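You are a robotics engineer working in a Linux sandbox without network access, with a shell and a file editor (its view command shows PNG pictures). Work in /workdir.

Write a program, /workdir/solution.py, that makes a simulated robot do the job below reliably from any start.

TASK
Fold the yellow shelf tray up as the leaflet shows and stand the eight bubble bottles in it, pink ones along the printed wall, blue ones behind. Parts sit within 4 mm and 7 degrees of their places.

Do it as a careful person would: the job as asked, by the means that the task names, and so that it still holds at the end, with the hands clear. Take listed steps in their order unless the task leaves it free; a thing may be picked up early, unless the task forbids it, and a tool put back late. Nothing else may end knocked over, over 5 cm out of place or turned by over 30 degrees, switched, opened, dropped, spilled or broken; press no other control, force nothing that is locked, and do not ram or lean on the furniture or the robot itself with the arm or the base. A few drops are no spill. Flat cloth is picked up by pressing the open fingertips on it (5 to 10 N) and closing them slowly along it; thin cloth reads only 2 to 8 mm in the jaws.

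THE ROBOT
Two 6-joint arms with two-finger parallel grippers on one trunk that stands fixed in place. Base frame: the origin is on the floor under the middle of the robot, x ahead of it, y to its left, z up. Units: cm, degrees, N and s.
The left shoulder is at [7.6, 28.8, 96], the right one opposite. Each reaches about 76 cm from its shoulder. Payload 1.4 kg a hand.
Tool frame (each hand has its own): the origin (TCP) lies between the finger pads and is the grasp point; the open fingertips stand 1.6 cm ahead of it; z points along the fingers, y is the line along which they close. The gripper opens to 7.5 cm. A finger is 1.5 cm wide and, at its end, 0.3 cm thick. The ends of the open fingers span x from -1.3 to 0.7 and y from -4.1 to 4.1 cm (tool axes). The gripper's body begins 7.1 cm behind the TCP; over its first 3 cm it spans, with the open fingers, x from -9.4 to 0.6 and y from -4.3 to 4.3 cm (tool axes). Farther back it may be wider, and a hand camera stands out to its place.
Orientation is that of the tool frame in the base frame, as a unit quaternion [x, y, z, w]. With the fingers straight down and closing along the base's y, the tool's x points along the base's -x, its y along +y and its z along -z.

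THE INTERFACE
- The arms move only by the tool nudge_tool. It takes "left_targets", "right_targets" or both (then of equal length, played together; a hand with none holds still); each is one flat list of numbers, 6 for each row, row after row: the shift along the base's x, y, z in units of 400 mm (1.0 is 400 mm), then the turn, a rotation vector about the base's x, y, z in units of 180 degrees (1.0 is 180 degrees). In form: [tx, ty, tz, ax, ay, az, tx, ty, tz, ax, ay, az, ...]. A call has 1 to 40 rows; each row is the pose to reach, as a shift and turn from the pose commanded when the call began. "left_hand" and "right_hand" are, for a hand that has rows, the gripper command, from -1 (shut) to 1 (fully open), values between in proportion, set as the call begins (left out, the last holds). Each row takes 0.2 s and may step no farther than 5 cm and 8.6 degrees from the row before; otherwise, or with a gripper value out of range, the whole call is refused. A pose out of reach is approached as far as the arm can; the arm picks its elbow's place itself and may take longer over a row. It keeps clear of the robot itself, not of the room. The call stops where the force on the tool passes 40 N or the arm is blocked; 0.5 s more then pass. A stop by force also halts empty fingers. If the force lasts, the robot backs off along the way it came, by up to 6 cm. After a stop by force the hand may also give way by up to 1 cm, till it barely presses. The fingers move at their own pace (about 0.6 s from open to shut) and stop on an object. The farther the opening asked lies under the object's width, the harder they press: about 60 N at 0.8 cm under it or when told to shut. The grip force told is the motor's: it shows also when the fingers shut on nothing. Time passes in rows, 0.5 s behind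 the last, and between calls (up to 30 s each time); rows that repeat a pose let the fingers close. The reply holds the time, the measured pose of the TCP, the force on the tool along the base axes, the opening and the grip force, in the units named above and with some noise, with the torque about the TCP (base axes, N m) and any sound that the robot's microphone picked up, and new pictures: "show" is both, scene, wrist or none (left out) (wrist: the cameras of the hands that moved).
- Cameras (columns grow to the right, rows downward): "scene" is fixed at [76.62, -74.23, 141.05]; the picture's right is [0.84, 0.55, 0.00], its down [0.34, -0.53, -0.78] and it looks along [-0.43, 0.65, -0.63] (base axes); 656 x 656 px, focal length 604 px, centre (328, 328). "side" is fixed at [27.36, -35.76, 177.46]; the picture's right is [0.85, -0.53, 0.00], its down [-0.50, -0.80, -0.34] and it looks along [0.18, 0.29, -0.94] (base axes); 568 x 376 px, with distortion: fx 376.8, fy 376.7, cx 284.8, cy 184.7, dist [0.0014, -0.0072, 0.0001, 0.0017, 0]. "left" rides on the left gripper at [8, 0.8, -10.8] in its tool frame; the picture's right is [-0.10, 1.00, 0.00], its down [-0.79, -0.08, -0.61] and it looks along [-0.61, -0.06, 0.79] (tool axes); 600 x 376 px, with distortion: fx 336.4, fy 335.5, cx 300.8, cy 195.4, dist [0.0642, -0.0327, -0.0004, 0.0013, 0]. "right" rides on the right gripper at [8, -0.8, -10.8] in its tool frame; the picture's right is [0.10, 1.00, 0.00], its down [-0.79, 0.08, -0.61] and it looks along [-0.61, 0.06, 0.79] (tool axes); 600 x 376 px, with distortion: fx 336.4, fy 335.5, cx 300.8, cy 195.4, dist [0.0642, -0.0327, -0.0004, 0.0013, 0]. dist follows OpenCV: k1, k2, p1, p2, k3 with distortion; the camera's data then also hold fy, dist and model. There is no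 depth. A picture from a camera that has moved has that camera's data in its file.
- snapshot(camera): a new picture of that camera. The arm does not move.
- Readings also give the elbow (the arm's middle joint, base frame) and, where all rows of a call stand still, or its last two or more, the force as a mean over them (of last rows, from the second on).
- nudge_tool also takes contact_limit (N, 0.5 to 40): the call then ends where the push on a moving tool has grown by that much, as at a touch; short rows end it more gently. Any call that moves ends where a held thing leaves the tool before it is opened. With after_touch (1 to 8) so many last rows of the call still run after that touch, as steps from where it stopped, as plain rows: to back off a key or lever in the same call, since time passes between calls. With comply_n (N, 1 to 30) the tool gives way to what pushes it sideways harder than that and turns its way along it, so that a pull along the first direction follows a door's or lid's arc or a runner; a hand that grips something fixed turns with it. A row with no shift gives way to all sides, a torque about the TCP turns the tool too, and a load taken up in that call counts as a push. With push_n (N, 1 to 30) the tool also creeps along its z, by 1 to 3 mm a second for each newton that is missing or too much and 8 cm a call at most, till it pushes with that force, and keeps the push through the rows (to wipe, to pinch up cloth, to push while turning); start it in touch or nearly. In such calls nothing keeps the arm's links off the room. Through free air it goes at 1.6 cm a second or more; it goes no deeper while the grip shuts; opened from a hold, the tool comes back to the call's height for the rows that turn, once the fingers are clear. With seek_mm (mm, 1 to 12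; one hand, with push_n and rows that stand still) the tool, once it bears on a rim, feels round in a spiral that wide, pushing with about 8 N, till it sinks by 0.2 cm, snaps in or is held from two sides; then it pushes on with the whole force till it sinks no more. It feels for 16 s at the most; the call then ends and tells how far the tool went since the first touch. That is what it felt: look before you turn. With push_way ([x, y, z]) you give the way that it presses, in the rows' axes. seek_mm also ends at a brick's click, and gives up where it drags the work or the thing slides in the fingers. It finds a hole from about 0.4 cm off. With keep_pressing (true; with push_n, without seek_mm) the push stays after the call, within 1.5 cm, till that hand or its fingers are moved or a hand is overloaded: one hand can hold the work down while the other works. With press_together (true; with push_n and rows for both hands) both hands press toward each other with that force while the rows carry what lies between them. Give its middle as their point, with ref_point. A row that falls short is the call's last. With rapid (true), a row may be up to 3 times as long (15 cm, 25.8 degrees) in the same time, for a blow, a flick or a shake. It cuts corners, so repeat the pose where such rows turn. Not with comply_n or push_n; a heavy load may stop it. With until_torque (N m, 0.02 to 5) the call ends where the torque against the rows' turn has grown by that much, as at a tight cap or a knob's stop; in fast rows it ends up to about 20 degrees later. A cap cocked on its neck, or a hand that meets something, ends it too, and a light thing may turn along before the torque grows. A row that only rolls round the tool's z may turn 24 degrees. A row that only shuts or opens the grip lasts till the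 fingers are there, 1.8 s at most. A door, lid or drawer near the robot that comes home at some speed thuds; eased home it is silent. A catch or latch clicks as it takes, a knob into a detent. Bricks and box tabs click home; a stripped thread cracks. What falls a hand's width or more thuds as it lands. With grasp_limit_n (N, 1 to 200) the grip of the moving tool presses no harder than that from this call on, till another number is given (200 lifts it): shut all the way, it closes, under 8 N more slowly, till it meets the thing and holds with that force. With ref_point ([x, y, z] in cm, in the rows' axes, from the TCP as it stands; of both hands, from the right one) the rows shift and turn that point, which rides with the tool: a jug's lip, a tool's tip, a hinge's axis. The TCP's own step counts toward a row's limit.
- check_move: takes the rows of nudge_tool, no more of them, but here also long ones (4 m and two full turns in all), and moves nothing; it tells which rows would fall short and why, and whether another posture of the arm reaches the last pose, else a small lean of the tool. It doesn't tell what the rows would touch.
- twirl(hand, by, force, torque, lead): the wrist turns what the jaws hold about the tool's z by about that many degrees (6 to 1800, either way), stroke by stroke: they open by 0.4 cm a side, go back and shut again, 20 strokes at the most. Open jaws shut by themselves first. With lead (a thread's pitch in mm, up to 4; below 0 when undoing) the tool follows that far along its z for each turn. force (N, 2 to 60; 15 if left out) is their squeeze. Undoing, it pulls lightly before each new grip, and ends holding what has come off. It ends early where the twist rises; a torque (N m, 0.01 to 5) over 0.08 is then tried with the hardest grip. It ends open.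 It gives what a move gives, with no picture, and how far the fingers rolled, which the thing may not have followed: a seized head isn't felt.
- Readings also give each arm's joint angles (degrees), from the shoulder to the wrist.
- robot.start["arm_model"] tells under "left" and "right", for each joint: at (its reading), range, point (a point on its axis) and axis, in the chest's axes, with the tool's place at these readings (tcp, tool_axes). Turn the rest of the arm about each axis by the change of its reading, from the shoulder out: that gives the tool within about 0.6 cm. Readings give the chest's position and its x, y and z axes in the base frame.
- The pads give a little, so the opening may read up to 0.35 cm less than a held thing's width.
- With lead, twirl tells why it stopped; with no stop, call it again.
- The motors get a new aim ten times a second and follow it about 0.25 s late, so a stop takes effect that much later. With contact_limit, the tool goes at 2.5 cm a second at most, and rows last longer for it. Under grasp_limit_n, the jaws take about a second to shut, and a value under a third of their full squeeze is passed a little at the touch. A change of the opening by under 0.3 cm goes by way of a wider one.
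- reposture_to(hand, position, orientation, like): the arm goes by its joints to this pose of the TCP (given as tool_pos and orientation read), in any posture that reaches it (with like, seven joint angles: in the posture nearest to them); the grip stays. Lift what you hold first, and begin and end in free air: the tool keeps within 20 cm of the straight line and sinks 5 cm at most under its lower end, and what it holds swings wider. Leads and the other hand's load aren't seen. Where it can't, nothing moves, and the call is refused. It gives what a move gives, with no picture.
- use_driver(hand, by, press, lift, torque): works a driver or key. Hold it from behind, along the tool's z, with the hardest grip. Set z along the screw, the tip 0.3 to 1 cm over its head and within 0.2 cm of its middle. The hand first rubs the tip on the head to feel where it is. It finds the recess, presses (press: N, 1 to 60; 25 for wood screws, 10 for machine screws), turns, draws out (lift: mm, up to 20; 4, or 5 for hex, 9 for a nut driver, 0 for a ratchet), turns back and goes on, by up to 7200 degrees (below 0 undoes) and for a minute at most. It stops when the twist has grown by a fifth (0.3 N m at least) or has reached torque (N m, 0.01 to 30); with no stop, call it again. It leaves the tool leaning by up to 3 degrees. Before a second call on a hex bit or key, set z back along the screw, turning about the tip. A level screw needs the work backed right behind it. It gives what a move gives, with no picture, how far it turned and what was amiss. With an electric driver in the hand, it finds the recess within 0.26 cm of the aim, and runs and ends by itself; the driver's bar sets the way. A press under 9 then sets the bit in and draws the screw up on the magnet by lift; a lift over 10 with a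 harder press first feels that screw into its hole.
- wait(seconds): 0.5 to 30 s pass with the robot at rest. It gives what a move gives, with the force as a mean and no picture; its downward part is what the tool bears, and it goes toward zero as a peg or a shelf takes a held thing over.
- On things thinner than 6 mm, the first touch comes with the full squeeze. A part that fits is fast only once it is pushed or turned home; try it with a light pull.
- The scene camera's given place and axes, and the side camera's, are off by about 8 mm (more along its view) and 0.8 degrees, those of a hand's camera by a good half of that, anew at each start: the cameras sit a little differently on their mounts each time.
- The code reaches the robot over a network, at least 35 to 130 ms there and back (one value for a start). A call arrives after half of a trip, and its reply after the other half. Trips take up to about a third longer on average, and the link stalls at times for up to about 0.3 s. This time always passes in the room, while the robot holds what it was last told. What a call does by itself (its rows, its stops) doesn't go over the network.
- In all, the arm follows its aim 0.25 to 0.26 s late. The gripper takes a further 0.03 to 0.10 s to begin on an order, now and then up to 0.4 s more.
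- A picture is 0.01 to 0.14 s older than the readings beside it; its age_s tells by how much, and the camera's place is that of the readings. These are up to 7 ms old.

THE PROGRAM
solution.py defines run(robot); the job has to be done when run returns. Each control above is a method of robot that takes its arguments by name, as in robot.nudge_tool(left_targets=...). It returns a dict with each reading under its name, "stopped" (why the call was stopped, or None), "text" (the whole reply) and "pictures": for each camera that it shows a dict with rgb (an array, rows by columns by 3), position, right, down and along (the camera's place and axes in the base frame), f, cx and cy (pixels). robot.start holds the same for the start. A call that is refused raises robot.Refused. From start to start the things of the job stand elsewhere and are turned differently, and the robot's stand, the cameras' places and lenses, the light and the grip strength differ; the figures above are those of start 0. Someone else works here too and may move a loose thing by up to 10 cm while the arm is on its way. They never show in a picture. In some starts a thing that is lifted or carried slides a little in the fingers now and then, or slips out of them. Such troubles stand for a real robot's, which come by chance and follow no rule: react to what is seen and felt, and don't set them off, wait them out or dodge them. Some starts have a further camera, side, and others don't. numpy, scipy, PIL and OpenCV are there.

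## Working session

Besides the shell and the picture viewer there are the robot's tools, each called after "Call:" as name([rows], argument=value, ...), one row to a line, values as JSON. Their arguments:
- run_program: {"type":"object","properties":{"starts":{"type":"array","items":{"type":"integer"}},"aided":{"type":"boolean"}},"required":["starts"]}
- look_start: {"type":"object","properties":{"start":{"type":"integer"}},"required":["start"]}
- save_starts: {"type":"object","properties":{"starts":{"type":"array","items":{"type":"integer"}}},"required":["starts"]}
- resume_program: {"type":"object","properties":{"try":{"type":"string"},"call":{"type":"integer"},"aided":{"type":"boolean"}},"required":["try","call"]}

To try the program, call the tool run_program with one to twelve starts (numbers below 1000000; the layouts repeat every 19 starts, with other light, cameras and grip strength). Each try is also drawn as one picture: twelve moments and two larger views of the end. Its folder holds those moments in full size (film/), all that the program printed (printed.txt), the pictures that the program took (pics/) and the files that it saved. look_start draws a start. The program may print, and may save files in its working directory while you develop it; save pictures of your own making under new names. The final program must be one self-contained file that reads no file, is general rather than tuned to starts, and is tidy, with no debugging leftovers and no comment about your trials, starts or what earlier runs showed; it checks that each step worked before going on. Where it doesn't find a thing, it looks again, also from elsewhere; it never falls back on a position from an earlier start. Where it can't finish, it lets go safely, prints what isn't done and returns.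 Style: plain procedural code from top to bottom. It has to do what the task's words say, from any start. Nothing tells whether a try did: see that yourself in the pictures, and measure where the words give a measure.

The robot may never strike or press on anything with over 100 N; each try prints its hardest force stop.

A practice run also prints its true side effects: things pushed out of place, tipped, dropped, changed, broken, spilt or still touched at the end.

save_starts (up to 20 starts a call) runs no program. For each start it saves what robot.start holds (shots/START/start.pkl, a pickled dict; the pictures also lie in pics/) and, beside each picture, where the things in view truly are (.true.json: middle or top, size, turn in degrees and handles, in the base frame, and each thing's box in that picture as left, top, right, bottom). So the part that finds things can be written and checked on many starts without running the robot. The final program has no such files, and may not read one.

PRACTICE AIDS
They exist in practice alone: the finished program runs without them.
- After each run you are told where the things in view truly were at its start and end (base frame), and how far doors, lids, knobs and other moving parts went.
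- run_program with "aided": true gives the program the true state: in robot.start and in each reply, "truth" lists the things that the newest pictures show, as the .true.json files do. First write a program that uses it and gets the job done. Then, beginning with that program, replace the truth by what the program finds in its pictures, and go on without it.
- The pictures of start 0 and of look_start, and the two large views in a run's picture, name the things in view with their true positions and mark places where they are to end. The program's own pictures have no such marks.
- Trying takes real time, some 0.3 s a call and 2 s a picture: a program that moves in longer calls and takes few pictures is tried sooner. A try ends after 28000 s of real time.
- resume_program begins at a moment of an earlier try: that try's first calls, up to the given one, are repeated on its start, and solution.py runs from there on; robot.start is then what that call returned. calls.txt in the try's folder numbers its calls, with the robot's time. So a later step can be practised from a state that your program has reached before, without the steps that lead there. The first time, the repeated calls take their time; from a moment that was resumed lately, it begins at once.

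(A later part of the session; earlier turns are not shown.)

```bash
cd /workdir && cat src/b_vision.py
```

```text
# ---------------------------------------------------------------- cameras

def camera_pose(picture):
    axes = np.column_stack([picture["right"], picture["down"], picture["along"]])
    return pose(picture["position"], Rotation.from_matrix(axes).as_matrix())


def project(picture, points):
    """Pixels of points given in the camera's frame."""
    depth = np.maximum(points[..., 2], 0.5)
    x, y = np.clip(points[..., 0] / depth, -9, 9), np.clip(points[..., 1] / depth, -9, 9)
    k1, k2, p1, p2, k3 = picture.get("dist", np.zeros(5))
    r = np.minimum(x * x + y * y, 1.4)
    gain = 1 + r * (k1 + r * (k2 + r * k3))
    u = picture["f"] * (x * gain + 2 * p1 * x * y + p2 * (r + 2 * x * x)) + picture["cx"]
    v = picture.get("fy", picture["f"]) * (y * gain + p1 * (r + 2 * y * y) + 2 * p2 * x * y)
    return np.stack([u, v + picture["cy"]], -1)


def sample(image, pixels, outside=np.nan):
    return ndimage.map_coordinates(image, [pixels[..., 1], pixels[..., 0]], order=1, cval=outside)


def make_view(picture):
    rgb = picture["rgb"].astype(np.float32)
    red, green, blue = rgb[..., 0], rgb[..., 1], rgb[..., 2]
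    view = dict(picture, light=rgb.max(2), pose=camera_pose(picture))
    around = cv2.morphologyEx(cv2.GaussianBlur(view["light"], (0, 0), 0.8), cv2.MORPH_CLOSE, np.ones((7, 7)))
    view["yellow"] = cv2.GaussianBlur(0.8 * np.minimum(red, 1.25 * green) - blue, (0, 0), 0.6) / (around + 10)
    view["card"] = (view["yellow"] > 0.27) & (green > 0.55 * red) & (green < 1.05 * red)
    return view


def hand_view(hand, reply):
    view = make_view(reply["pictures"][hand])
    view.update(hand=hand, read=reading(hand, reply), gap=reply[hand + "_finger_gap"],
                joints=np.array(reply[hand + "_joint angles"])[JOINTS], bias=S[hand]["bias"],
                hands=[(tool(each), reply[each + "_finger_gap"]) for each in HANDS])
    return view


def snap(camera):
    if camera not in HANDS:
        return make_view(S["robot"].snapshot(camera=camera)["pictures"][camera])
    S["reply"] = S["robot"].nudge_tool(**{camera + "_targets": [0.0] * 6}, show="wrist")
    return hand_view(camera, S["reply"])


def hand_camera(view, offsets=None):
    hand = view["hand"]
    return corrected(hand, view["read"], view["joints"], offsets, view["bias"]) @ S[hand]["mount"]


FINGER = np.array([(0.7, 0, 1.7), (-0.8, 0, 1.7), (0.7, 0.4, 1.7), (0.7, 2.5, -5.1), (0.7, 0, -7.1), (0.7, 2.5, -7.1),
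                   (-7, 0, -5.3), (-7, 2, -7.1)])
PALM = np.array([(x, y, z) for x in (-9.4, 0.7) for y in (-4.5, 4.5) for z in (-7.1, -12)])
STALK = np.array([(x, y, z) for x in (0, 10) for y in (-2.3, 2.3) for z in (-9, -14)])


def mask_hands(view):
    """The pixels that the robot's own hands cover."""
    mask, to_camera = np.zeros(view["light"].shape, np.uint8), inverse(hand_camera(view))
    for hand, (frame, gap) in zip(HANDS, view["hands"]):
        parts = [(FINGER + [0, gap / 2, 0]) * [1, side, 1] for side in (1, -1)]
        for part in parts + ([] if hand == view["hand"] else [PALM, STALK]):
            points = apply(to_camera @ frame, part)
            if points[:, 2].max() > 3:
                cv2.fillConvexPoly(mask, cv2.convexHull(project(view, points).astype(np.int32)), 1)
    return cv2.dilate(mask, np.ones((13, 13))).astype(np.float32)


def edge_normals(view, points, tangents, outward):
    """Pixels of edge points given in the camera's frame, with the edges' outward normals."""
    pixels = project(view, points)
    along = project(view, points + 0.02 * tangents) - pixels
    normals = unit(along[:, ::-1] * [1, -1] + 1e-9)
    side = ((project(view, points + 0.02 * outward) - pixels) * normals).sum(1)
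    return pixels, normals * np.where(side < 0, -1, 1)[:, None]


def find_steps(image, pixels, normals, reach):
    """The steepest fall of the image along each normal: its offset, and its height."""
    offsets = np.arange(-reach - 2, reach + 2.01, 0.5)
    profile = sample(image, pixels[:, None] + offsets[:, None] * normals[:, None])
    fall = np.nan_to_num(profile[:, :-4] - profile[:, 4:])
    best = np.clip((fall * (1 - 0.3 * np.abs(offsets[2:-2]) / (reach + 1))).argmax(1), 1, fall.shape[1] - 2)
    before, peak, after = (fall[np.arange(len(best)), best + i] for i in (-1, 0, 1))
    fine = np.clip(0.5 * (before - after) / np.minimum(before - 2 * peak + after, -1e-6), -1, 1)
    offset = offsets[best + 2] + 0.5 * fine
    return offset, np.where(np.abs(offset) <= reach, peak, 0)


FINGER_EDGES = (
    ((0.6, 0.33, 1.3), (0.61, 0.76, -1.12), np.linspace(0.1, 0.85, 8), (0, 1, 0)),
    ((0.61, 0.76, -1.12), (0.63, 2.4, -5.11), np.linspace(0.1, 0.7, 6), (0, 1, 0)),
    ((0.6, 0.0, 1.6), (0.6, 0.2, 1.6), np.linspace(0.4, 0.8, 4), (0.6, 0, 0.8)),
    ((-1.01, 0.0, 1.2), (-4.32, 0.18, -2.5), np.linspace(0.1, 0.9, 6), (0, -1, 0)),
)


def fit_mount(views):
    """The hand camera's pose in the tool's frame, from the outline of the open fingers."""
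    nominal = inverse(views[0]["read"]) @ views[0]["pose"]
    points, tangents, outward = [], [], []
    for a, b, shares, normal in FINGER_EDGES:
        a, b = np.array(a), np.array(b)
        for mirror in ([1, 1, 1], [1, -1, 1]):
            points += list((a + shares[:, None] * (b - a) + [0, views[0]["gap"] / 2, 0]) * mirror)
            tangents += [(b - a) * mirror] * len(shares)
            outward += [np.array(normal) * mirror] * len(shares)
    points, tangents, outward = np.array(points), np.array(tangents), np.array(outward)
    dark = -np.minimum(np.max([view["light"] for view in views], 0), 140)

    def mount(x):
        return pose(nominal[:3, 3] + x[:3], from_rotvec(x[3:]) @ nominal[:3, :3])

    x = np.zeros(6)
    for reach in (30, 18, 10, 5, 3):
        to_camera = inverse(mount(x))
        axes = to_camera[:3, :3].T
        pixels, normals = edge_normals(views[0], apply(to_camera, points), tangents @ axes, outward @ axes)
        offset, height = find_steps(dark, pixels, normals, reach)
        found = pixels + offset[:, None] * normals

        def misfit(x):
            error = ((project(views[0], apply(inverse(mount(x)), points)) - found) * normals).sum(1)
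            return np.r_[error[height > 20], x[:3] / 2, x[3:] / (0.002 if reach > 5 else 0.015)]

        x = least_squares(misfit, x, loss="cauchy", f_scale=reach / 4).x
    return mount(x), (np.abs(offset[height > 20]) < 1).sum()


# ---------------------------------------------------------------- the tray's shape

CARD = 0.3
WALL_HINGE, WALL_EDGE = 5.44, 10.35
EAR_HINGE, EAR_EDGE = 10.2, 15.24
END_HINGE, TOP_HINGE, INNER_HINGE, INNER_EDGE = 10.52, 15.43, 16.11, 20.82


def make_panels():
    """Each panel's parent, hinge point, hinge axis and outline on the flat blank."""
    panels = {"floor": (None, None, None, np.array([(1, 1), (-1, 1), (-1, -1), (1, -1)]) * (WALL_HINGE, END_HINGE))}
    for sx in (1, -1):
        outline = [(WALL_HINGE, -10.3), (WALL_EDGE, -10.3), (WALL_EDGE, 10.3), (WALL_HINGE, 10.3)]
        panels["wall", sx] = ("floor", (sx * WALL_HINGE, 0), (0, -sx, 0), np.array(outline) * (sx, 1))
        for sy in (1, -1):
            outline = [(5.65, EAR_HINGE), (10.15, EAR_HINGE), (9.98, 12.73), (8.55, EAR_EDGE), (6.0, EAR_EDGE), (5.65, 14.9)]
            panels["ear", sx, sy] = (("wall", sx), (0, sy * EAR_HINGE), (sy, 0, 0), np.array(outline) * (sx, sy))
    for sy in (1, -1):
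        parent = "floor"
        for name, near, far, near_width, far_width in (
                ("outer", END_HINGE, TOP_HINGE, 5.45, 5.45), ("top", TOP_HINGE, INNER_HINGE, 5.2, 5.2),
                ("inner", INNER_HINGE, INNER_EDGE, 5.18, 4.89)):
            outline = [(-near_width, near), (near_width, near), (far_width, far), (-far_width, far)]
            panels[name, sy] = (parent, (0, sy * near), (sy, 0, 0), np.array(outline) * (1, sy))
            parent = (name, sy)
    return panels


def make_edge_points(panels):
    """Points along all panel edges and slot rims: panel, place, tangent, outward way, kind."""
    outlines = [(name, panel[3], False) for name, panel in panels.items()]
    slot = np.array([(1.72, 9.65), (3.99, 9.65), (3.99, 10.1), (1.72, 10.1)])
    outlines += [("floor", slot * (sx, sy), True) for sx in (1, -1) for sy in (1, -1)]
    rows = []
    for name, outline, is_slot in outlines:
        for a, b in zip(outline, np.roll(outline, -1, 0)):
            tangent = unit(b - a)
            normal = np.array([tangent[1], -tangent[0]])
            normal *= np.sign(normal @ (a - outline.mean(0))) * (-1 if is_slot else 1)
            creased = (a[1] == b[1] and abs(a[1]) not in (EAR_EDGE, INNER_EDGE)) or abs(a[0]) == abs(b[0]) == WALL_HINGE
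            kind = SLOT if is_slot else CREASE if creased else CUT
            count = int(np.linalg.norm(b - a) / 0.5 + 0.5)
            for share in (np.arange(count) + 1) / (count + 1):
                point = a + share * (b - a)
                on_tab = name[0] == "inner" and abs(point[1]) > INNER_EDGE - 0.01 and 1.6 < abs(point[0]) < 4.1
                if not on_tab:
                    rows.append([list(panels).index(name), *point, CARD / 2, *tangent, 0, *normal, 0, kind])
    rows = np.array(rows)
    return rows[:, 0].astype(int), rows[:, 1:4], rows[:, 4:7], rows[:, 7:10], rows[:, 10]


CUT, CREASE, SLOT = range(3)
PANELS = make_panels()
FOLDS = list(PANELS)[1:]
EDGE_PANEL, EDGE_POINT, EDGE_TANGENT, EDGE_OUTWARD, EDGE_KIND = make_edge_points(PANELS)


def panel_frames(angles):
    """For each panel, the map from the flat blank to the tray folded by these angles."""
    frames = {"floor": np.eye(4)}
    for name in FOLDS:
        parent, point, axis, _ = PANELS[name]
        point, swing = np.array([*point, CARD / 2]), turn(axis, angles[name])
        frames[name] = frames[parent] @ pose(point - swing @ point, swing)
    return frames


def outlines(angles):
    frames = panel_frames(angles)
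    return [apply(frames[name], np.c_[panel[3], np.full(len(panel[3]), CARD / 2)]) for name, panel in PANELS.items()]


def borne_by(names):
    """Which edge points move when one of these creases folds."""
    moving = set(names)
    for name in FOLDS:
        if PANELS[name][0] in moving:
            moving.add(name)
    return np.array([name in moving for name in PANELS])[EDGE_PANEL]


def tray_frame(place):
    return pose((place[0], place[1], TABLE_Z), rot_z(place[2]))


def panel_maps(to_camera, angles):
    return to_camera @ np.array(list(panel_frames(angles).values()))


def carry(maps, vectors, shift=1):
    return np.einsum("nij,nj->ni", maps[:, :3, :3], vectors) + shift * maps[:, :3, 3]


def card_depth(maps, points):
    """Depth of the nearest panel on the camera's ray through each point."""
    nearest = np.full(len(points), np.inf)
    for frame, (_, _, _, outline) in zip(maps, PANELS.values()):
        eye, rays = inverse(frame)[:3, 3], points @ frame[:3, :3]
        share = (CARD / 2 - eye[2]) / (rays[:, 2] + 1e-9)
        hits = (eye[:2] + share[:, None] * rays[:, :2])[:, None] - outline
        sides = np.roll(outline, -1, 0) - outline
        turns = hits[..., 0] * sides[:, 1] - hits[..., 1] * sides[:, 0]
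        inside = ((turns > 0).all(1) | (turns < 0).all(1)) & (share > 0)
        nearest = np.where(inside, np.minimum(nearest, share * points[:, 2]), nearest)
    return nearest


def match_edges(view, to_camera, angles, reach, chosen=slice(None)):
    """Pair the rims of the panels' faces with the picture's; also tells how many should show."""
    maps = panel_maps(to_camera, angles)
    panel, kind, flat = EDGE_PANEL[chosen], EDGE_KIND[chosen], EDGE_POINT[chosen]
    facing = -(unit(carry(maps[panel], flat)) * maps[panel, :3, 2]).sum(1)
    flat = flat + np.sign(facing)[:, None] * UP * CARD / 2
    points, outward = carry(maps[panel], flat), carry(maps[panel], EDGE_OUTWARD[chosen], 0)
    pixels, normals = edge_normals(view, points, carry(maps[panel], EDGE_TANGENT[chosen], 0), outward)
    pixel = points[:, 2] / view["f"]
    beyond = card_depth(maps, points + np.c_[normals, np.zeros(len(normals))] * (0.2 + 3 * pixel[:, None]))
    cut_shows = -(unit(points) * outward).sum(1) * CARD > 1.5 * pixel
    expected = (np.isinf(beyond) | ((kind == CUT) & cut_shows) | ((kind == SLOT) & (reach <= 10)))
    expected &= (card_depth(maps, points) > points[:, 2] - 0.5) & (points[:, 2] > 3) & (np.abs(facing) > 0.1)
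    expected &= (facing > 0) | (panel != list(PANELS).index(("wall", -1)))
    offset, height = find_steps(view["yellow"], pixels, normals, reach)
    found = pixels + offset[:, None] * normals
    expected &= sample(view["covered"], pixels, 1) < 0.5
    good = expected & (height > 0.08) & (sample(view["covered"], found, 1) < 0.5)
    good &= sample(view["yellow"], found - 2 * normals, 0) > 0.3
    return (panel[good], flat[good], found[good], normals[good]), expected.sum()


def edge_misfit(view, to_camera, angles, matches):
    panel, flat, found, normals = matches
    return ((project(view, carry(panel_maps(to_camera, angles)[panel], flat)) - found) * normals).sum(1)


def top_view(view, camera, z, xs, ys):
    """The card mask as seen on a level plane: 1 card, -1 something else, 0 unseen or dark."""
    grid = np.stack([*np.meshgrid(xs, ys), np.full((len(ys), len(xs)), z)], -1)
    points = apply(inverse(camera), grid)
    image = np.where(view["card"], 1.0, np.where(view["light"] > 70, -1.0, 0.0))
    return (sample(image, project(view, points), 0) * (points[..., 2] > 3)).astype(np.float32)


def search_blank(views, cameras):
    """Rough place of the flat blank, and the share of it that the views show."""
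    cell, half = 0.5, 48
    xs, ys = np.arange(-10, 100, cell), np.arange(-65, 65, cell)
    votes = np.clip(sum(top_view(v, c, TABLE_Z, xs, ys) for v, c in zip(views, cameras)), -0.5, 1)
    shapes, best = outlines(dict.fromkeys(FOLDS, 0.0)), (-np.inf, None)
    for yaw in np.arange(-90, 90, 1.5):
        stencil = np.zeros((2 * half + 1,) * 2, np.float32)
        for shape in shapes:
            cv2.fillPoly(stencil, [np.round(((shape @ rot_z(yaw).T)[:, :2] / cell + half) * 16).astype(np.int32)], 1, shift=4)
        rim = cv2.dilate(stencil, np.ones((7, 7))) - stencil
        scores = cv2.matchTemplate(votes, stencil - 0.7 * rim, cv2.TM_CCORR) / stencil.sum()
        _, score, _, (column, row) = cv2.minMaxLoc(scores)
        if score > best[0]:
            best = (score, np.array([xs[column + half], ys[row + half], yaw]))
    return best[1], best[0]


def shifted(camera, x, about):
    """The camera turned by x[3:] about a point and moved by x[:3]."""
    swing = from_rotvec(x[3:6])
    return pose(about - swing @ about + x[:3], swing) @ camera


def fit_camera(view, camera, place, angles, reaches):
    """Correct a camera's pose on the tray as it is believed to lie; also gives the matches."""
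    tray, x = tray_frame(place), np.zeros(6)
    for reach in reaches:
        matches = match_edges(view, inverse(shifted(camera, x, tray[:3, 3])) @ tray, angles, reach)[0]

        def misfit(x):
            to_camera = inverse(shifted(camera, x, tray[:3, 3])) @ tray
            return np.r_[edge_misfit(view, to_camera, angles, matches), x[:3] * reach / 8, x[3:] * reach * 4]

        x = least_squares(misfit, x, loss="cauchy", f_scale=reach / 4).x
    return shifted(camera, x, tray[:3, 3]), matches


def calibrate(sightings):
    """Fit both arms' joint errors and the blank's place to views of the flat blank."""
    flat = dict.fromkeys(FOLDS, 0.0)
    spread = np.array([1.0, 2, 2, 2, 2, 2, 0.6])
    usual = np.array([0, 0, 0, 0, 0, 0, 1.0])

    def misfit(x):
        offsets = dict(zip(HANDS, x[3:].reshape(2, 7)))
        out = [(offsets[hand] - usual) / spread for hand in HANDS]
        for view, in_tray in sightings:
            seen = tray_frame(x) @ in_tray
            model = hand_camera(view, offsets[view["hand"]])
            point = apply(inverse(in_tray), np.zeros(3))
            out += [(apply(model, point) - apply(seen, point)) / 0.12,
                    np.degrees(rotvec(model[:3, :3] @ seen[:3, :3].T)) / 0.3]
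        return np.concatenate(out)

    fit = least_squares(misfit, np.r_[S["place"], S["left"]["offsets"], S["right"]["offsets"]], loss="soft_l1", f_scale=2)
    S["place"], S["angles"] = fit.x[:3], flat
    S["left"]["offsets"], S["right"]["offsets"] = fit.x[3:].reshape(2, 7)
    return np.sqrt(np.mean(fit.fun[14:] ** 2))



def fit_tray(views, cameras, reaches, chosen=slice(None)):
    """Refine the tray's place and folds; gives the cameras as corrected and the share of edges that agree."""
    prior = np.r_[S["place"], [S["angles"][name] for name in FOLDS], np.zeros(6 * len(views))]
    slack = [2.0 if S["angles"][name] else 0.0 for name in FOLDS]
    spread = np.r_[3, 3, 10, slack, [0.2, 0.2, 0.3, 0.02, 0.02, 0.01] * len(views)]

    def unpack(x):
        tray, nudges = tray_frame(x), x[3 + len(FOLDS):].reshape(-1, 6)
        moved = [shifted(camera, nudge, tray[:3, 3]) for camera, nudge in zip(cameras, nudges)]
        return moved, [inverse(camera) @ tray for camera in moved], dict(zip(FOLDS, x[3:]))

    def errors(x):
        _, frames, angles = unpack(x)
        return np.concatenate([edge_misfit(view, frame, angles, match)
                               for view, frame, (match, _) in zip(views, frames, matches)])

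    def misfit(z):
        error = errors(prior + z * spread) / scale
        return np.r_[0.5 * np.sign(error) * np.sqrt(np.log1p(error ** 2)), z]

    z = np.zeros(len(prior))
    for reach in reaches:
        _, frames, angles = unpack(prior + z * spread)
        matches = [match_edges(view, frame, angles, reach, chosen) for view, frame in zip(views, frames)]
        scale = max(0.7, reach / 4)
        z = least_squares(misfit, z, max_nfev=6).x
    x = prior + z * spread
    moved, _, S["angles"] = unpack(x)
    S["place"] = x[:3]
    return moved, (np.abs(errors(x)) < 1.5).sum() / max(40, sum(count for _, count in matches))


def best_guess(views, cameras, guesses):
    """Of some sets of crease angles, the one that the pictures bear out best."""
    chosen = borne_by(guesses[0])

    def score(guess):
        angles, total = {**S["angles"], **guess}, 0
        for view, camera in zip(views, cameras):
            frame = inverse(camera) @ tray_frame(S["place"])
            matches, count = match_edges(view, frame, angles, 7, chosen)
            total += np.exp(-edge_misfit(view, frame, angles, matches) ** 2 / 30).sum() - 0.4 * count
        return total

    return max(guesses, key=score)


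def span(name, low, high):
    return [{name: angle + 0.01} for angle in np.arange(low, high, 2.5)]


def track(views, guesses=None):
    """Update the tray's place and folds; creases that may have moved far are picked from guesses."""
    for view in views:
        view["covered"] = mask_hands(view)
    cameras = [hand_camera(view) for view in views]
    if guesses:
        moved, _ = fit_tray(views, cameras, (24, 14, 8, 4), ~borne_by(guesses[0]))
        S["angles"].update(best_guess(views, moved, guesses))
    return fit_tray(views, cameras, (14, 8, 4, 3) if guesses else (24, 14, 8, 4, 3))[1]


def look(*hands, guesses=None):
    return track([snap(hand) for hand in hands], guesses)
```

```bash
cd /workdir && cat src/c_moves.py src/d_fold.py
```

```text
# ---------------------------------------------------------------- moves in the tray's frame

def tray():
    return tray_frame(S["place"])


def lean(heading, tilt, side=0.0, roll=0.0):
    """Fingers down, then tipped sideways and toward a heading."""
    return rot_z(heading) @ rot_y(-tilt) @ rot_x(side) @ DOWN @ rot_z(roll)


def at(place, axes, point=TIP):
    """The tool's pose that brings one of its points to a place of the tray's frame."""
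    return tray() @ pose(np.array(place, float) - axes @ point, axes)


def where(hand, point=TIP):
    return apply(inverse(tray()) @ tool(hand), point)


def jaw_gap(hand):
    return S["reply"][hand + "_finger_gap"]


def jaw_force(hand):
    return S["reply"][hand + "_grasp_force"]


def wait(seconds):
    S["reply"] = S["robot"].wait(seconds=seconds)


def push(hand, place, axes, point=TIP, force=(0, 0, 0), hold=1, step=0.4, **options):
    """Move a point of the tool to a place, leaning on it with a force."""
    goal = at(place, axes, point)
    bias = bias_for(hand, goal, tray()[:3, :3] @ np.array(force, float), point)
    go(hand, goal, bias=bias, hold=hold, step=step, **options)


def press(hand, axes, point, force, **options):
    """Lean with a force on whatever a point of the tool touches."""
    push(hand, where(hand, point), axes, point, force, **options)


def rise(hand, height, **options):
    go(hand, pose(height * UP) @ aim(hand), **options)


def rest_pose(hand):
    return pose((27, 36 * SIDE[hand], 97), lean(0, 15))


def travel(hand, goal, level=9.0, **options):
    """Go to a pose by way of a level above the table."""
    start = aim(hand)
    stops = [pose(max(0.0, TABLE_Z + level - end[2, 3]) * UP) @ end for end in (start, goal)]
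    if S[hand].get("adrift"):
        go(hand, stops[0])
        resync(hand)
    go(hand, *stops, goal, step=4.0, swing=8.0, **options)


def hold_floor(hand, place, axes, force=(0, 0, -16)):
    travel(hand, at((*place, 1.4), axes), gap=0, grasp_limit_n=200)
    push(hand, (*place, CARD), axes, force=(0, 0, -9))
    press(hand, axes, TIP, force)


# ---------------------------------------------------------------- long walls

WALL_HEIGHT = WALL_EDGE - WALL_HINGE


def on_wall(sx, y, angle, height=WALL_HEIGHT):
    angle = np.radians(angle)
    return np.array([sx * (WALL_HINGE + height * np.cos(angle)), y, CARD / 2 + height * np.sin(angle)])


def astride(hand, sx, roll):
    """Jaws across a long wall, leaning to the hand's own side and rolled outward."""
    return rot_y(roll * sx) @ lean(-90 * SIDE[hand], 35)


def fingertip(hand, sx, gap):
    """The tip of the finger on the side sx of a hand astride a long wall."""
    return TIP + [0, sx * SIDE[hand] * gap / 2, 0]


def touch_wall_edge(hand, sx, y, roll):
    axes, outer = astride(hand, sx, roll), fingertip(hand, sx, 7.2)
    travel(hand, at((sx * 11, y, 0.8), axes, outer), level=2.5, gap=7.2, hold=1, grasp_limit_n=200)
    push(hand, (sx * 11, y, -0.1), axes, outer, (0, 0, -3))
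    for force in (5, 7):
        push(hand, where(hand, outer) - [sx * 0.7, 0, 0], axes, outer, (-sx * force, 0, -2))
        note('touch', hand, tip=outer)
        if sx * where(hand, outer)[0] < WALL_EDGE + 0.25:
            break


def prise_wall(hand, sx, y):
    """One finger pins the floor while the other lifts the wall's edge, to give the crease a first set."""
    touch_wall_edge(hand, sx, y, 5)
    inner, force = fingertip(hand, -sx, 7.2), (-sx * 10, 0, -19)
    push(hand, [*where(hand, inner)[:2], 0.2], astride(hand, sx, 2), inner, (-sx * 7, 0, -13), swing=1)
    asked, reached = jaw_gap(hand), 0
    for roll in (1, 0, -3, -6, -8, -10, -12, -15, -18, -21):
        if jaw_force(hand) < 11.5 + roll / 8 and jaw_gap(hand) > 5.4:
            asked -= 0.32
        inner = fingertip(hand, -sx, jaw_gap(hand))
        press(hand, astride(hand, sx, roll), inner, force, swing=1.2, gap=asked, hold=1 if roll > -6 else 6)
        note(roll, hand)
        if roll < -1 and jaw_force(hand) < 2:
            break
        reached = -roll
    else:
        wait(5)
        press(hand, astride(hand, sx, -12), inner, (-sx * 5, 0, -15), swing=2)
    press(hand, astride(hand, sx, -5), inner, (0, 0, -5), swing=3, gap=7.5)
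    rise(hand, 1, hold=1)
    note('rest', hand, True)
    return reached


def sweep_wall(hand, sx, y):
    """Carry the edge of a wall that stands clear of the table up its arc."""
    touch_wall_edge(hand, sx, y, 10)
    outer, angle = fingertip(hand, sx, 7.2), 20
    for _ in range(16):
        place = [on_wall(sx, y, min(angle + 20, 85))[0], y, min(on_wall(sx, y, angle + 14)[2] - 1.7, 2.3)]
        axes = astride(hand, sx, min(10, (90 - angle) / 4))
        push(hand, place, axes, outer, (-sx * min(8, 11 - angle / 12), 0, 1.5 - angle / 25), step=0.3, hold=3)
        reach = sx * where(hand, outer)[0] - WALL_HINGE - 1.5 * sx * axes[0, 2] - 0.1
        angle = max(angle + 3, np.degrees(np.arccos(np.clip(reach / WALL_HEIGHT, -1, 1))))
        note(round(angle), hand)
        if angle > 72:
            break
    wait(3)
    push(hand, on_wall(sx, y, 90, 2.2) - [sx * 1.6, 0, 0], astride(hand, sx, 0), force=(-sx * 2, 0, -1))
    note('back', hand)


def pinch_wall(hand, sx, y, angle=90):
    push(hand, on_wall(sx, y, angle, 2.0), astride(hand, sx, 90 - angle), force=(0, 0, -2), step=0.3,
         gap=0, grasp_limit_n=70, hold=6)
    note('pinch', hand, tip=TIP)


def wall_in_hand(hand, sx):
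    """Take the tray's place from the wall in the jaws; gives the wall's angle."""
    held = inverse(tray()) @ tool(hand)
    normal, point = held[:3, 1] * np.sign(held[0, 1]), apply(held, TIP)
    yaw = np.degrees(np.arctan2(normal[1], normal[0]))
    foot = point + rot_z(yaw) @ [(point[2] - CARD / 2) * normal[2] / np.hypot(*normal[:2]), 0, 0]
    middle = foot - rot_z(yaw) @ [sx * WALL_HINGE, foot[1], 0]
    S["place"] = np.array([*apply(tray(), middle)[:2], S["place"][2] + yaw])
    return 90 + sx * np.degrees(np.arcsin(normal[2]))


def about_hinge(sx, degrees):
    """The motion that folds a long wall further by some degrees."""
    point, swing = np.array([sx * WALL_HINGE, 0, CARD / 2]), rot_y(-sx * degrees)
    return tray() @ pose(point - swing @ point, swing) @ inverse(tray())


def bear(hand, goal, force, **options):
    """Go to a pose while leaning with a force given in the tray's axes."""
    go(hand, goal, bias=bias_for(hand, goal, tray()[:3, :3] @ np.array(force, float)), **options)


def overbend_wall(hand, sx, place=None):
    angle = wall_in_hand(hand, sx)
    grasp = inverse(tray()) @ about_hinge(sx, 90 - angle) @ tool(hand)
    print('in hand', angle, S["place"], apply(grasp, TIP), truth().get('T'))
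    bear(hand, tray() @ grasp, (0, 0, -4))
    travel(OTHER[hand], at((0, -12 * SIDE[hand], 14), lean(0, 15, 25 * SIDE[hand])))
    if place is not None:
        S["place"] = np.array(place, float)
        bear(hand, tray() @ grasp, (0, 0, -3), step=1.2, swing=3)
    for angle in (105, 120, 130, 138):
        bear(hand, about_hinge(sx, angle - 90) @ tray() @ grasp, (0, 0, -7), step=0.4, swing=3)
        note(angle, hand)
    wait(8)
    bear(hand, about_hinge(sx, -8) @ tray() @ grasp, (0, 0, -2), step=0.6, swing=5, hold=1)
    go(hand, aim(hand), gap=3, hold=2)
    rise(hand, 6)
    note('bent', hand, True)


def raise_wall(hand, sx, place=None):
    holder, y = OTHER[hand], 5.5 * SIDE[hand]
    hold_floor(holder, (0, 0), lean(0, 7 + 8 * sx, 25 * SIDE[hand]), (4 * sx, 0, -15))
    travel(hand, at((sx * 8, y, 6), astride(hand, sx, 5)), level=18 if where(hand)[2] > 15 else 8)
    rest = 0
    for _ in range(8):
        look()
        rest = max(rest, 0.6 * (rest + 1.35 * prise_wall(hand, sx, y)) - 4)
        if rest > 16:
            break
    look()
    sweep_wall(hand, sx, y)
    pinch_wall(hand, sx, y)
    overbend_wall(hand, sx, place)
    S["angles"]["wall", sx] = 82
    look()


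# ---------------------------------------------------------------- holding the tray by a long wall

def take_wall(hand, sx, y=None):
    y = 4.0 * SIDE[hand] if y is None else y
    angle = S["angles"]["wall", sx]
    axes = astride(hand, sx, 90 - angle)
    travel(hand, at(on_wall(sx, y, angle, 6.5), axes), gap=4.5, grasp_limit_n=200)
    push(hand, on_wall(sx, y, angle, 2.0), axes, step=1.0)
    pinch_wall(hand, sx, y, angle)
    S["angles"]["wall", sx] = wall_in_hand(hand, sx)
    S["holder"], S[hand]["holds"] = (hand, sx), True
    note_grasp()


def note_grasp():
    """Remember how the holding hand sits on its wall, as if that stood upright."""
    hand, sx = S["holder"]
    S["grasp"] = inverse(tray()) @ about_hinge(sx, 90 - S["angles"]["wall", sx]) @ tool(hand)


def holding_pose():
    sx = S["holder"][1]
    return about_hinge(sx, S["angles"]["wall", sx] - 90) @ tray() @ S["grasp"]


def set_tray(angle, force=8):
    """Press the tray on the table at its place, with the wall in the hand at an angle."""
    hand, sx = S["holder"]
    S["angles"]["wall", sx] = angle
    bear(hand, holding_pose(), (0, 0, -force), step=1.2, swing=3, hold=1)


def feel_tray():
    """Let the tray's place follow the hand that holds it."""
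    now, meant = tool(S["holder"][0]), holding_pose()
    yaw = np.degrees(rotvec(now[:3, :3] @ meant[:3, :3].T)[2])
    middle = apply(now, TIP) + rot_z(yaw) @ (tray()[:3, 3] - apply(meant, TIP))
    S["place"] = np.array([*middle[:2], S["place"][2] + yaw])


def drop_wall():
    feel_tray()
    set_tray(82, force=1)
    hand, _ = S.pop("holder")
    S[hand]["holds"] = False
    go(hand, aim(hand), gap=3.5, hold=2)
    rise(hand, 7)


def stand_by(hand):
    travel(hand, at((-3, 13 * SIDE[hand], 14), lean(0, 2, -12 * SIDE[hand])), hold=1)


def inspect(hand, guesses=None):
    """Look at the tray from above the hand's own end."""
    stand_by(hand)
    if "holder" in S:
        feel_tray()
    share = look(hand, guesses=guesses)
    if "holder" in S:
        note_grasp()
    return share


# ---------------------------------------------------------------- ears

def on_ear(sx, sy, angle):
    """Where the fingertip stands to hold an ear at an angle, and the way it pushes."""
    frame = panel_frames({**S["angles"], ("ear", sx, sy): angle})["ear", sx, sy]
    way = unit(frame[:3, 2] * [1, 1, 0])
    touch = apply(frame, (sx * (WALL_HINGE + 4.0), sy * (EAR_HINGE + 3.2), 0))
    middle = touch - way * (1.4 * abs(way[0]) + 0.8 * abs(way[1]))
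    return np.array([middle[0], middle[1] - sy * 0.4, touch[2] - 2.4]), way


def fold_ear(hand, sx, goal=145):
    sy, axes, point = SIDE[hand], lean(0, 15 + 5 * sx, -15 * SIDE[hand]), np.array([0.05, 0, 1.6])
    angles = np.arange(-30, 181, 5)
    places = np.array([on_ear(sx, sy, angle)[0] for angle in angles])
    travel(hand, at(places[0], axes, point), level=9, gap=0, grasp_limit_n=200)
    go(hand, *[at(place, axes, point) for place in places[2:26:2]], step=1.0)
    target = 100
    for _ in range(9):
        feel_tray()
        angle = angles[np.linalg.norm(places[:, :2] - where(hand, point)[:2], axis=1).argmin()]
        note(angle, hand, tip=point)
        if angle >= goal:
            break
        target = min(target + 18, goal + 50, angle + 50)
        place, way = on_ear(sx, sy, min(target, goal + 5))
        push(hand, place, axes, point, way * (2 + max(0, target - goal) / 12), step=0.5)
    wait(7)
    note('held', hand)
    go(hand, *[at(on_ear(sx, sy, angle)[0], axes, point) for angle in (120, 100, 70)], step=0.8, hold=1)
    rise(hand, 6)
    note('rest', hand, True)
```

```bash
cd /workdir && cat src/e_ends.py dev/x_dev.py dev/e37.py
```

```text
# ---------------------------------------------------------------- end walls

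def tipped(sy, degrees, lift):
    """The holding hand's pose with the tray tipped about its end sy."""
    held, swing = inverse(tray()) @ holding_pose(), rot_x(-sy * degrees)
    point = apply(held, TIP)
    height = lift + (swing @ (point - [0, sy * END_HINGE, 0]))[2]
    return at((point[0], point[1] - sy * degrees / 25, height), swing @ held[:3, :3])


def end_angles(sy, outer, top, inner):
    return {("outer", sy): outer, ("top", sy): top, ("inner", sy): inner}


def crease_end(hand):
    """Tip the tray so that the table bends the end flap up far enough for the fingers."""
    sy, holder = SIDE[hand], OTHER[hand]
    travel(hand, rest_pose(hand))
    go(holder, tipped(sy, 0, 1.0))
    go(holder, *[tipped(sy, angle, 0.7) for angle in (20, 35, 45, 58)], step=1.2, swing=4, hold=1)
    scene(holder); note('tipped', holder, True)
    wait(7)
    go(holder, *[tipped(sy, angle, 1.0) for angle in (45, 30, 15, 0)], step=1.5, swing=5, hold=1)
    set_tray(S["angles"]["wall", -1])
    inspect(hand, [end_angles(sy, outer, 3, 3) for outer in np.arange(1, 50, 2.5)])


# Outer wall, top and inner wall angles; jaw gap, outward lean of the hand, force.
RAISE_FLAP = ((40, 6, 6, 0, 15, 2), (55, 12, 12, 0, 15, 2), (72, 20, 20, 1.5, 20, 3), (84, 30, 30, 3, 20, 3),
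              (86, 38, 38, 4.5, 20, 4), (86, 46, 46, 4.5, 20, 5), (88, 54, 54, 4.3, 20, 6))
RETAKE_FLAP = ((52, 42, 50, 4.5, 20, 1), (68, 44, 55, 4.5, 20, 3), (86, 50, 58, 4.5, 20, 4))
ROLL_FLAP = ((88, 62, 62, 3.8, 15, 6), (90, 70, 70, 3.0, 8, 4), (90, 78, 78, 2.0, 0, 3))


def roll_end(hand):
    """Lead the end flap over the ears with one finger while the other comes down outside the wall."""
    sy, axes = SIDE[hand], lean(0, 10, -15 * SIDE[hand])
    if S["angles"]["top", sy] < 25:
        stages = RAISE_FLAP + ROLL_FLAP
        travel(hand, at((-2, sy * 22, 1.2), axes), gap=0, grasp_limit_n=200)
        for y, z in ((19.8, 1.5), (18.7, 3.3)):
            push(hand, (-2, sy * y, z), axes, force=(0, -sy * 2, 1))
    else:
        stages = RETAKE_FLAP + ROLL_FLAP
        travel(hand, at((-2, sy * 13.5, 7.5), axes), gap=4.5, grasp_limit_n=200)
    for outer, top, inner, gap, side, force in stages:
        feel_tray()
        flap = panel_frames({**S["angles"], **end_angles(sy, outer, top, inner)})["inner", sy]
        push(hand, apply(flap, (-2, sy * (INNER_HINGE + 3), -0.15)), lean(0, 10, -side * sy),
             inner_tip(hand, gap), force * flap[:3, 2], step=0.5, gap=gap, hold=2)


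def inner_tip(hand, gap):
    return TIP - [0, SIDE[hand] * gap / 2, 0]


def start_tabs(hand):
    """Hold the inner wall upright with one finger, swing the other over the rim and press the tabs in with it."""
    sy = SIDE[hand]
    push(hand, (-2, sy * 10.0, 3.4), lean(0, 10), gap=1.5, hold=3)
    push(hand, (-2, sy * 10.2, 3.5), lean(0, 10), gap=1.0, hold=10)
    full(hand,'clamp')
    for gap, side, heading in ((2.0, 8, 0), (3.3, 13, 0), (4.8, 17, 20), (4.8, 27, 45), (4.8, 33, 60), (4.8, 33, 77)):
        feel_tray()
        axes = lean(-sy * heading, 10 - heading / 8, sy * side)
        push(hand, (-2, sy * 9.75, 3.5), axes, inner_tip(hand, gap), (0, sy * 5, 0), gap=gap, swing=4)
        full(hand,heading)
    print()
    upper = inner_tip(hand, -gap) - [0.8, 0, 0]
    for force in (6, 18):
        push(hand, (*where(hand, upper)[:2], 5.4), axes, upper, (0, sy * 5, -force), hold=force // 2)
        full(hand,force); print(where(hand,upper))
    push(hand, where(hand, upper) + [0, -sy * 0.6, 1], axes, upper)
    rise(hand, 6)


def seat_tabs(hand):
    """Press on the rim over each tab until both have clicked."""
    sy, clicks = SIDE[hand], S["clicks"]
    axes, point = lean(-55 * sy, 0), np.array([0, 0, 1.6])
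    for press_number, x in enumerate((-2.8, 2.8) * 4):
        if press_number % 2 == 0:
            if press_number and S["clicks"] >= clicks + 2:
                return True
            inspect(hand)
        place = (x, sy * (9.75, 9.55, 9.95, 9.75)[press_number // 2], 5.3)
        travel(hand, at(np.add(place, UP), axes, point), level=7, gap=0, grasp_limit_n=200)
        push(hand, place, axes, point, (0, 0, -10))
        push(hand, place, axes, point, (0, 0, -31), hold=20)
        full(hand,'press'); print(where(hand,point))
        rise(hand, 2)
    return S["clicks"] >= clicks + 2


def close_end(hand):
    sy = SIDE[hand]
    take_wall(OTHER[hand], -1)
    set_tray(83)
    crease_end(hand)
    drop_wall()
    inspect(hand)
    take_wall(OTHER[hand], -1, -6.5 * sy)
    set_tray(89, force=10)
    inspect(hand)
    sprung = [end_angles(sy, outer, 43, inner) for outer in range(40, 75, 4) for inner in (50, 57, 64)]
    sprung += [end_angles(sy, outer, 3, 3) for outer in range(10, 60, 4)]
    for _ in range(1):
        roll_end(hand)
        checkpoint('pre'+hand)
        start_tabs(hand)
        inspect(hand, [end_angles(sy, 89.6, 76, 103), *sprung])
        if S["angles"]["outer", sy] > 82:
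            break
    else:
        raise Trouble("an end wall did not stay shut")
    drop_wall()
    travel(OTHER[hand], rest_pose(OTHER[hand]))
    print('seated', seat_tabs(hand))

import pickle, base64, zlib
np.set_printoptions(suppress=True,precision=2,linewidth=200)
class Counting:
    def __init__(s,r,n=0): s.r=r; s.n=n; s.start=r.start; s.Refused=r.Refused
    def __getattr__(s,k):
        f=getattr(s.r,k)
        def g(*a,**kw):
            s.n+=1; out=f(*a,**kw)
            if out.get('stopped') and not ('left the tool' in out['stopped']): print('\n  STOP call',s.n,out['stopped'])
            if 'out of reach' in out['text']: print('\n  SHORT call',s.n,[l for l in out['text'].split('\n') if 'out of reach' in l])
            if 'heard' in out['text']: print('\n  SOUND call',s.n,[l for l in out['text'].split('\n') if 'heard' in l])
            return out
        return g
def checkpoint(name):
    d={k:v for k,v in S.items() if k not in('robot','reply')}; d['n']=S['robot'].n
    pickle.dump(d,open(f'ck_{name}.pkl','wb')); print('\ncheckpoint',name,'call',d['n'])
def restore(robot):
    S.update(pickle.loads(zlib.decompress(base64.b64decode(STATE)))); S['robot']=Counting(robot,S['n']); S['reply']=robot.start
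    for h in HANDS: S[h].setdefault('bias',np.zeros(6))
def truth(r=None):
    r=r or S['reply']; o={}
    for t in r.get('truth',[]):
        if 'yellow' in t['name']:
            n=''.join(w[0] for w in t['name'].split()[3:])
            o[n or 'T']=t['now'] if n else (t['centre'],t['yaw'],t['tilt'])
    return o
KEYS={'fw':('wall',-1),'bw':('wall',1),'lfe':('ear',-1,1),'rfe':('ear',-1,-1),'lbe':('ear',1,1),'rbe':('ear',1,-1),'low':('outer',1),'row':('outer',-1),'lwt':('top',1),'rwt':('top',-1),'liw':('inner',1),'riw':('inner',-1)}
LAST={}
def Ft(h): return np.array(S['reply'][h+'_force'])@tray()[:3,:3]
def note(tag,h,end=False,tip=None):
    t=truth(); ch=' '.join(f'{k}={v}' for k,v in t.items() if (LAST.get(k)!=v if k=='T' else abs(v-LAST.get(k,0))>.9)); LAST.update({k:v for k,v in t.items() if f'{k}=' in ch})
    print(f' [{tag} {ch} g{jaw_gap(h)}/{jaw_force(h):.0f} F'+','.join(f'{v:.0f}' for v in Ft(h))+(' H'+','.join(f'{v:.0f}' for v in Ft(OTHER[h])) if np.abs(S[OTHER[h]]['bias']).max()>0 else '')+(f' {where(h,tip)}' if tip is not None else '')+']',end='\n' if end else '')
def scene(h='left',show='scene'):
    S['reply']=S['robot'].nudge_tool(**{h+'_targets':[0.]*6},show=show)
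OFF=np.array([.13,.96,1.1])
def tlook():
    scene(); t=truth()
    if 'T' in t: S['place']=np.array([*t['T'][0][:2],t['T'][1]+90])+OFF
    for k,v in t.items():
        if k!='T': S['angles'][KEYS[k]]=v
_track=track; NAME={v:k for k,v in KEYS.items()}
def track(views,spans=None):
    import copy
    if 'robot' not in S: return _track(views,spans)
    st=copy.deepcopy({k:v for k,v in S.items() if k not in('robot','reply')}); sup=_track(views,spans); t=truth()
    pickle.dump(([{k:v for k,v in w.items() if k not in('light','yellow','card','covered')} for w in views],st,spans,{**LAST,**t}),open(f"v_{S['robot'].n}.pkl",'wb'))
    print(f"\n look{S['robot'].n} {sup:.2f}",S['place'],('d',S['place']-[*t['T'][0][:2],t['T'][1]+90]) [1] if 'T' in t else '',' '.join(f"{NAME[k]}={v:.0f}/{t.get(NAME[k],'')}" for k,v in S['angles'].items() if k in (spans or [{}])[0] or abs(v-t.get(NAME[k],v))>4))
    return sup
def guard(f):
    def run(robot):
        try: f(robot)
        except Trouble as e: print('TROUBLE',e)
    return run
def keep(name,views):
    pickle.dump((views,{k:v for k,v in S.items() if k not in('robot','reply')},truth()),open(f'v_{name}.pkl','wb'))
def adrift(h):
    S[h].update(bias=np.zeros(6),command=reading(h,S['reply']),adrift=True); S[h]['joints']=joints_now(h)
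def full(h,tag):
    o={}; e='r' if h=='right' else 'l'
    scene(h,'wrist'); o.update(truth())
    if e+'iw' not in o: scene(OTHER[h],'wrist'); o.update(truth())
    print(' |',tag,[o.get(k) for k in(e+'ow',e+'wt',e+'iw')],jaw_gap(h),round(jaw_force(h)),Ft(h).round(0),where(h)[1:],end='')
    return o.get(e+'wt',0)
@guard
def run(robot):
    restore(robot); S['clicks']=0
    for h,y in (('right',7),('left',0)):
        if 'holder' not in S: inspect(h); take_wall(OTHER[h],-1)
        S['angles']['wall',-1]=83; note_grasp(); S['place']=np.array([43,y,0.]); set_tray(83,3); drop_wall()
        inspect(h); close_end(h); checkpoint('end'+h)
    inspect('left'); scene(); print(truth())
```

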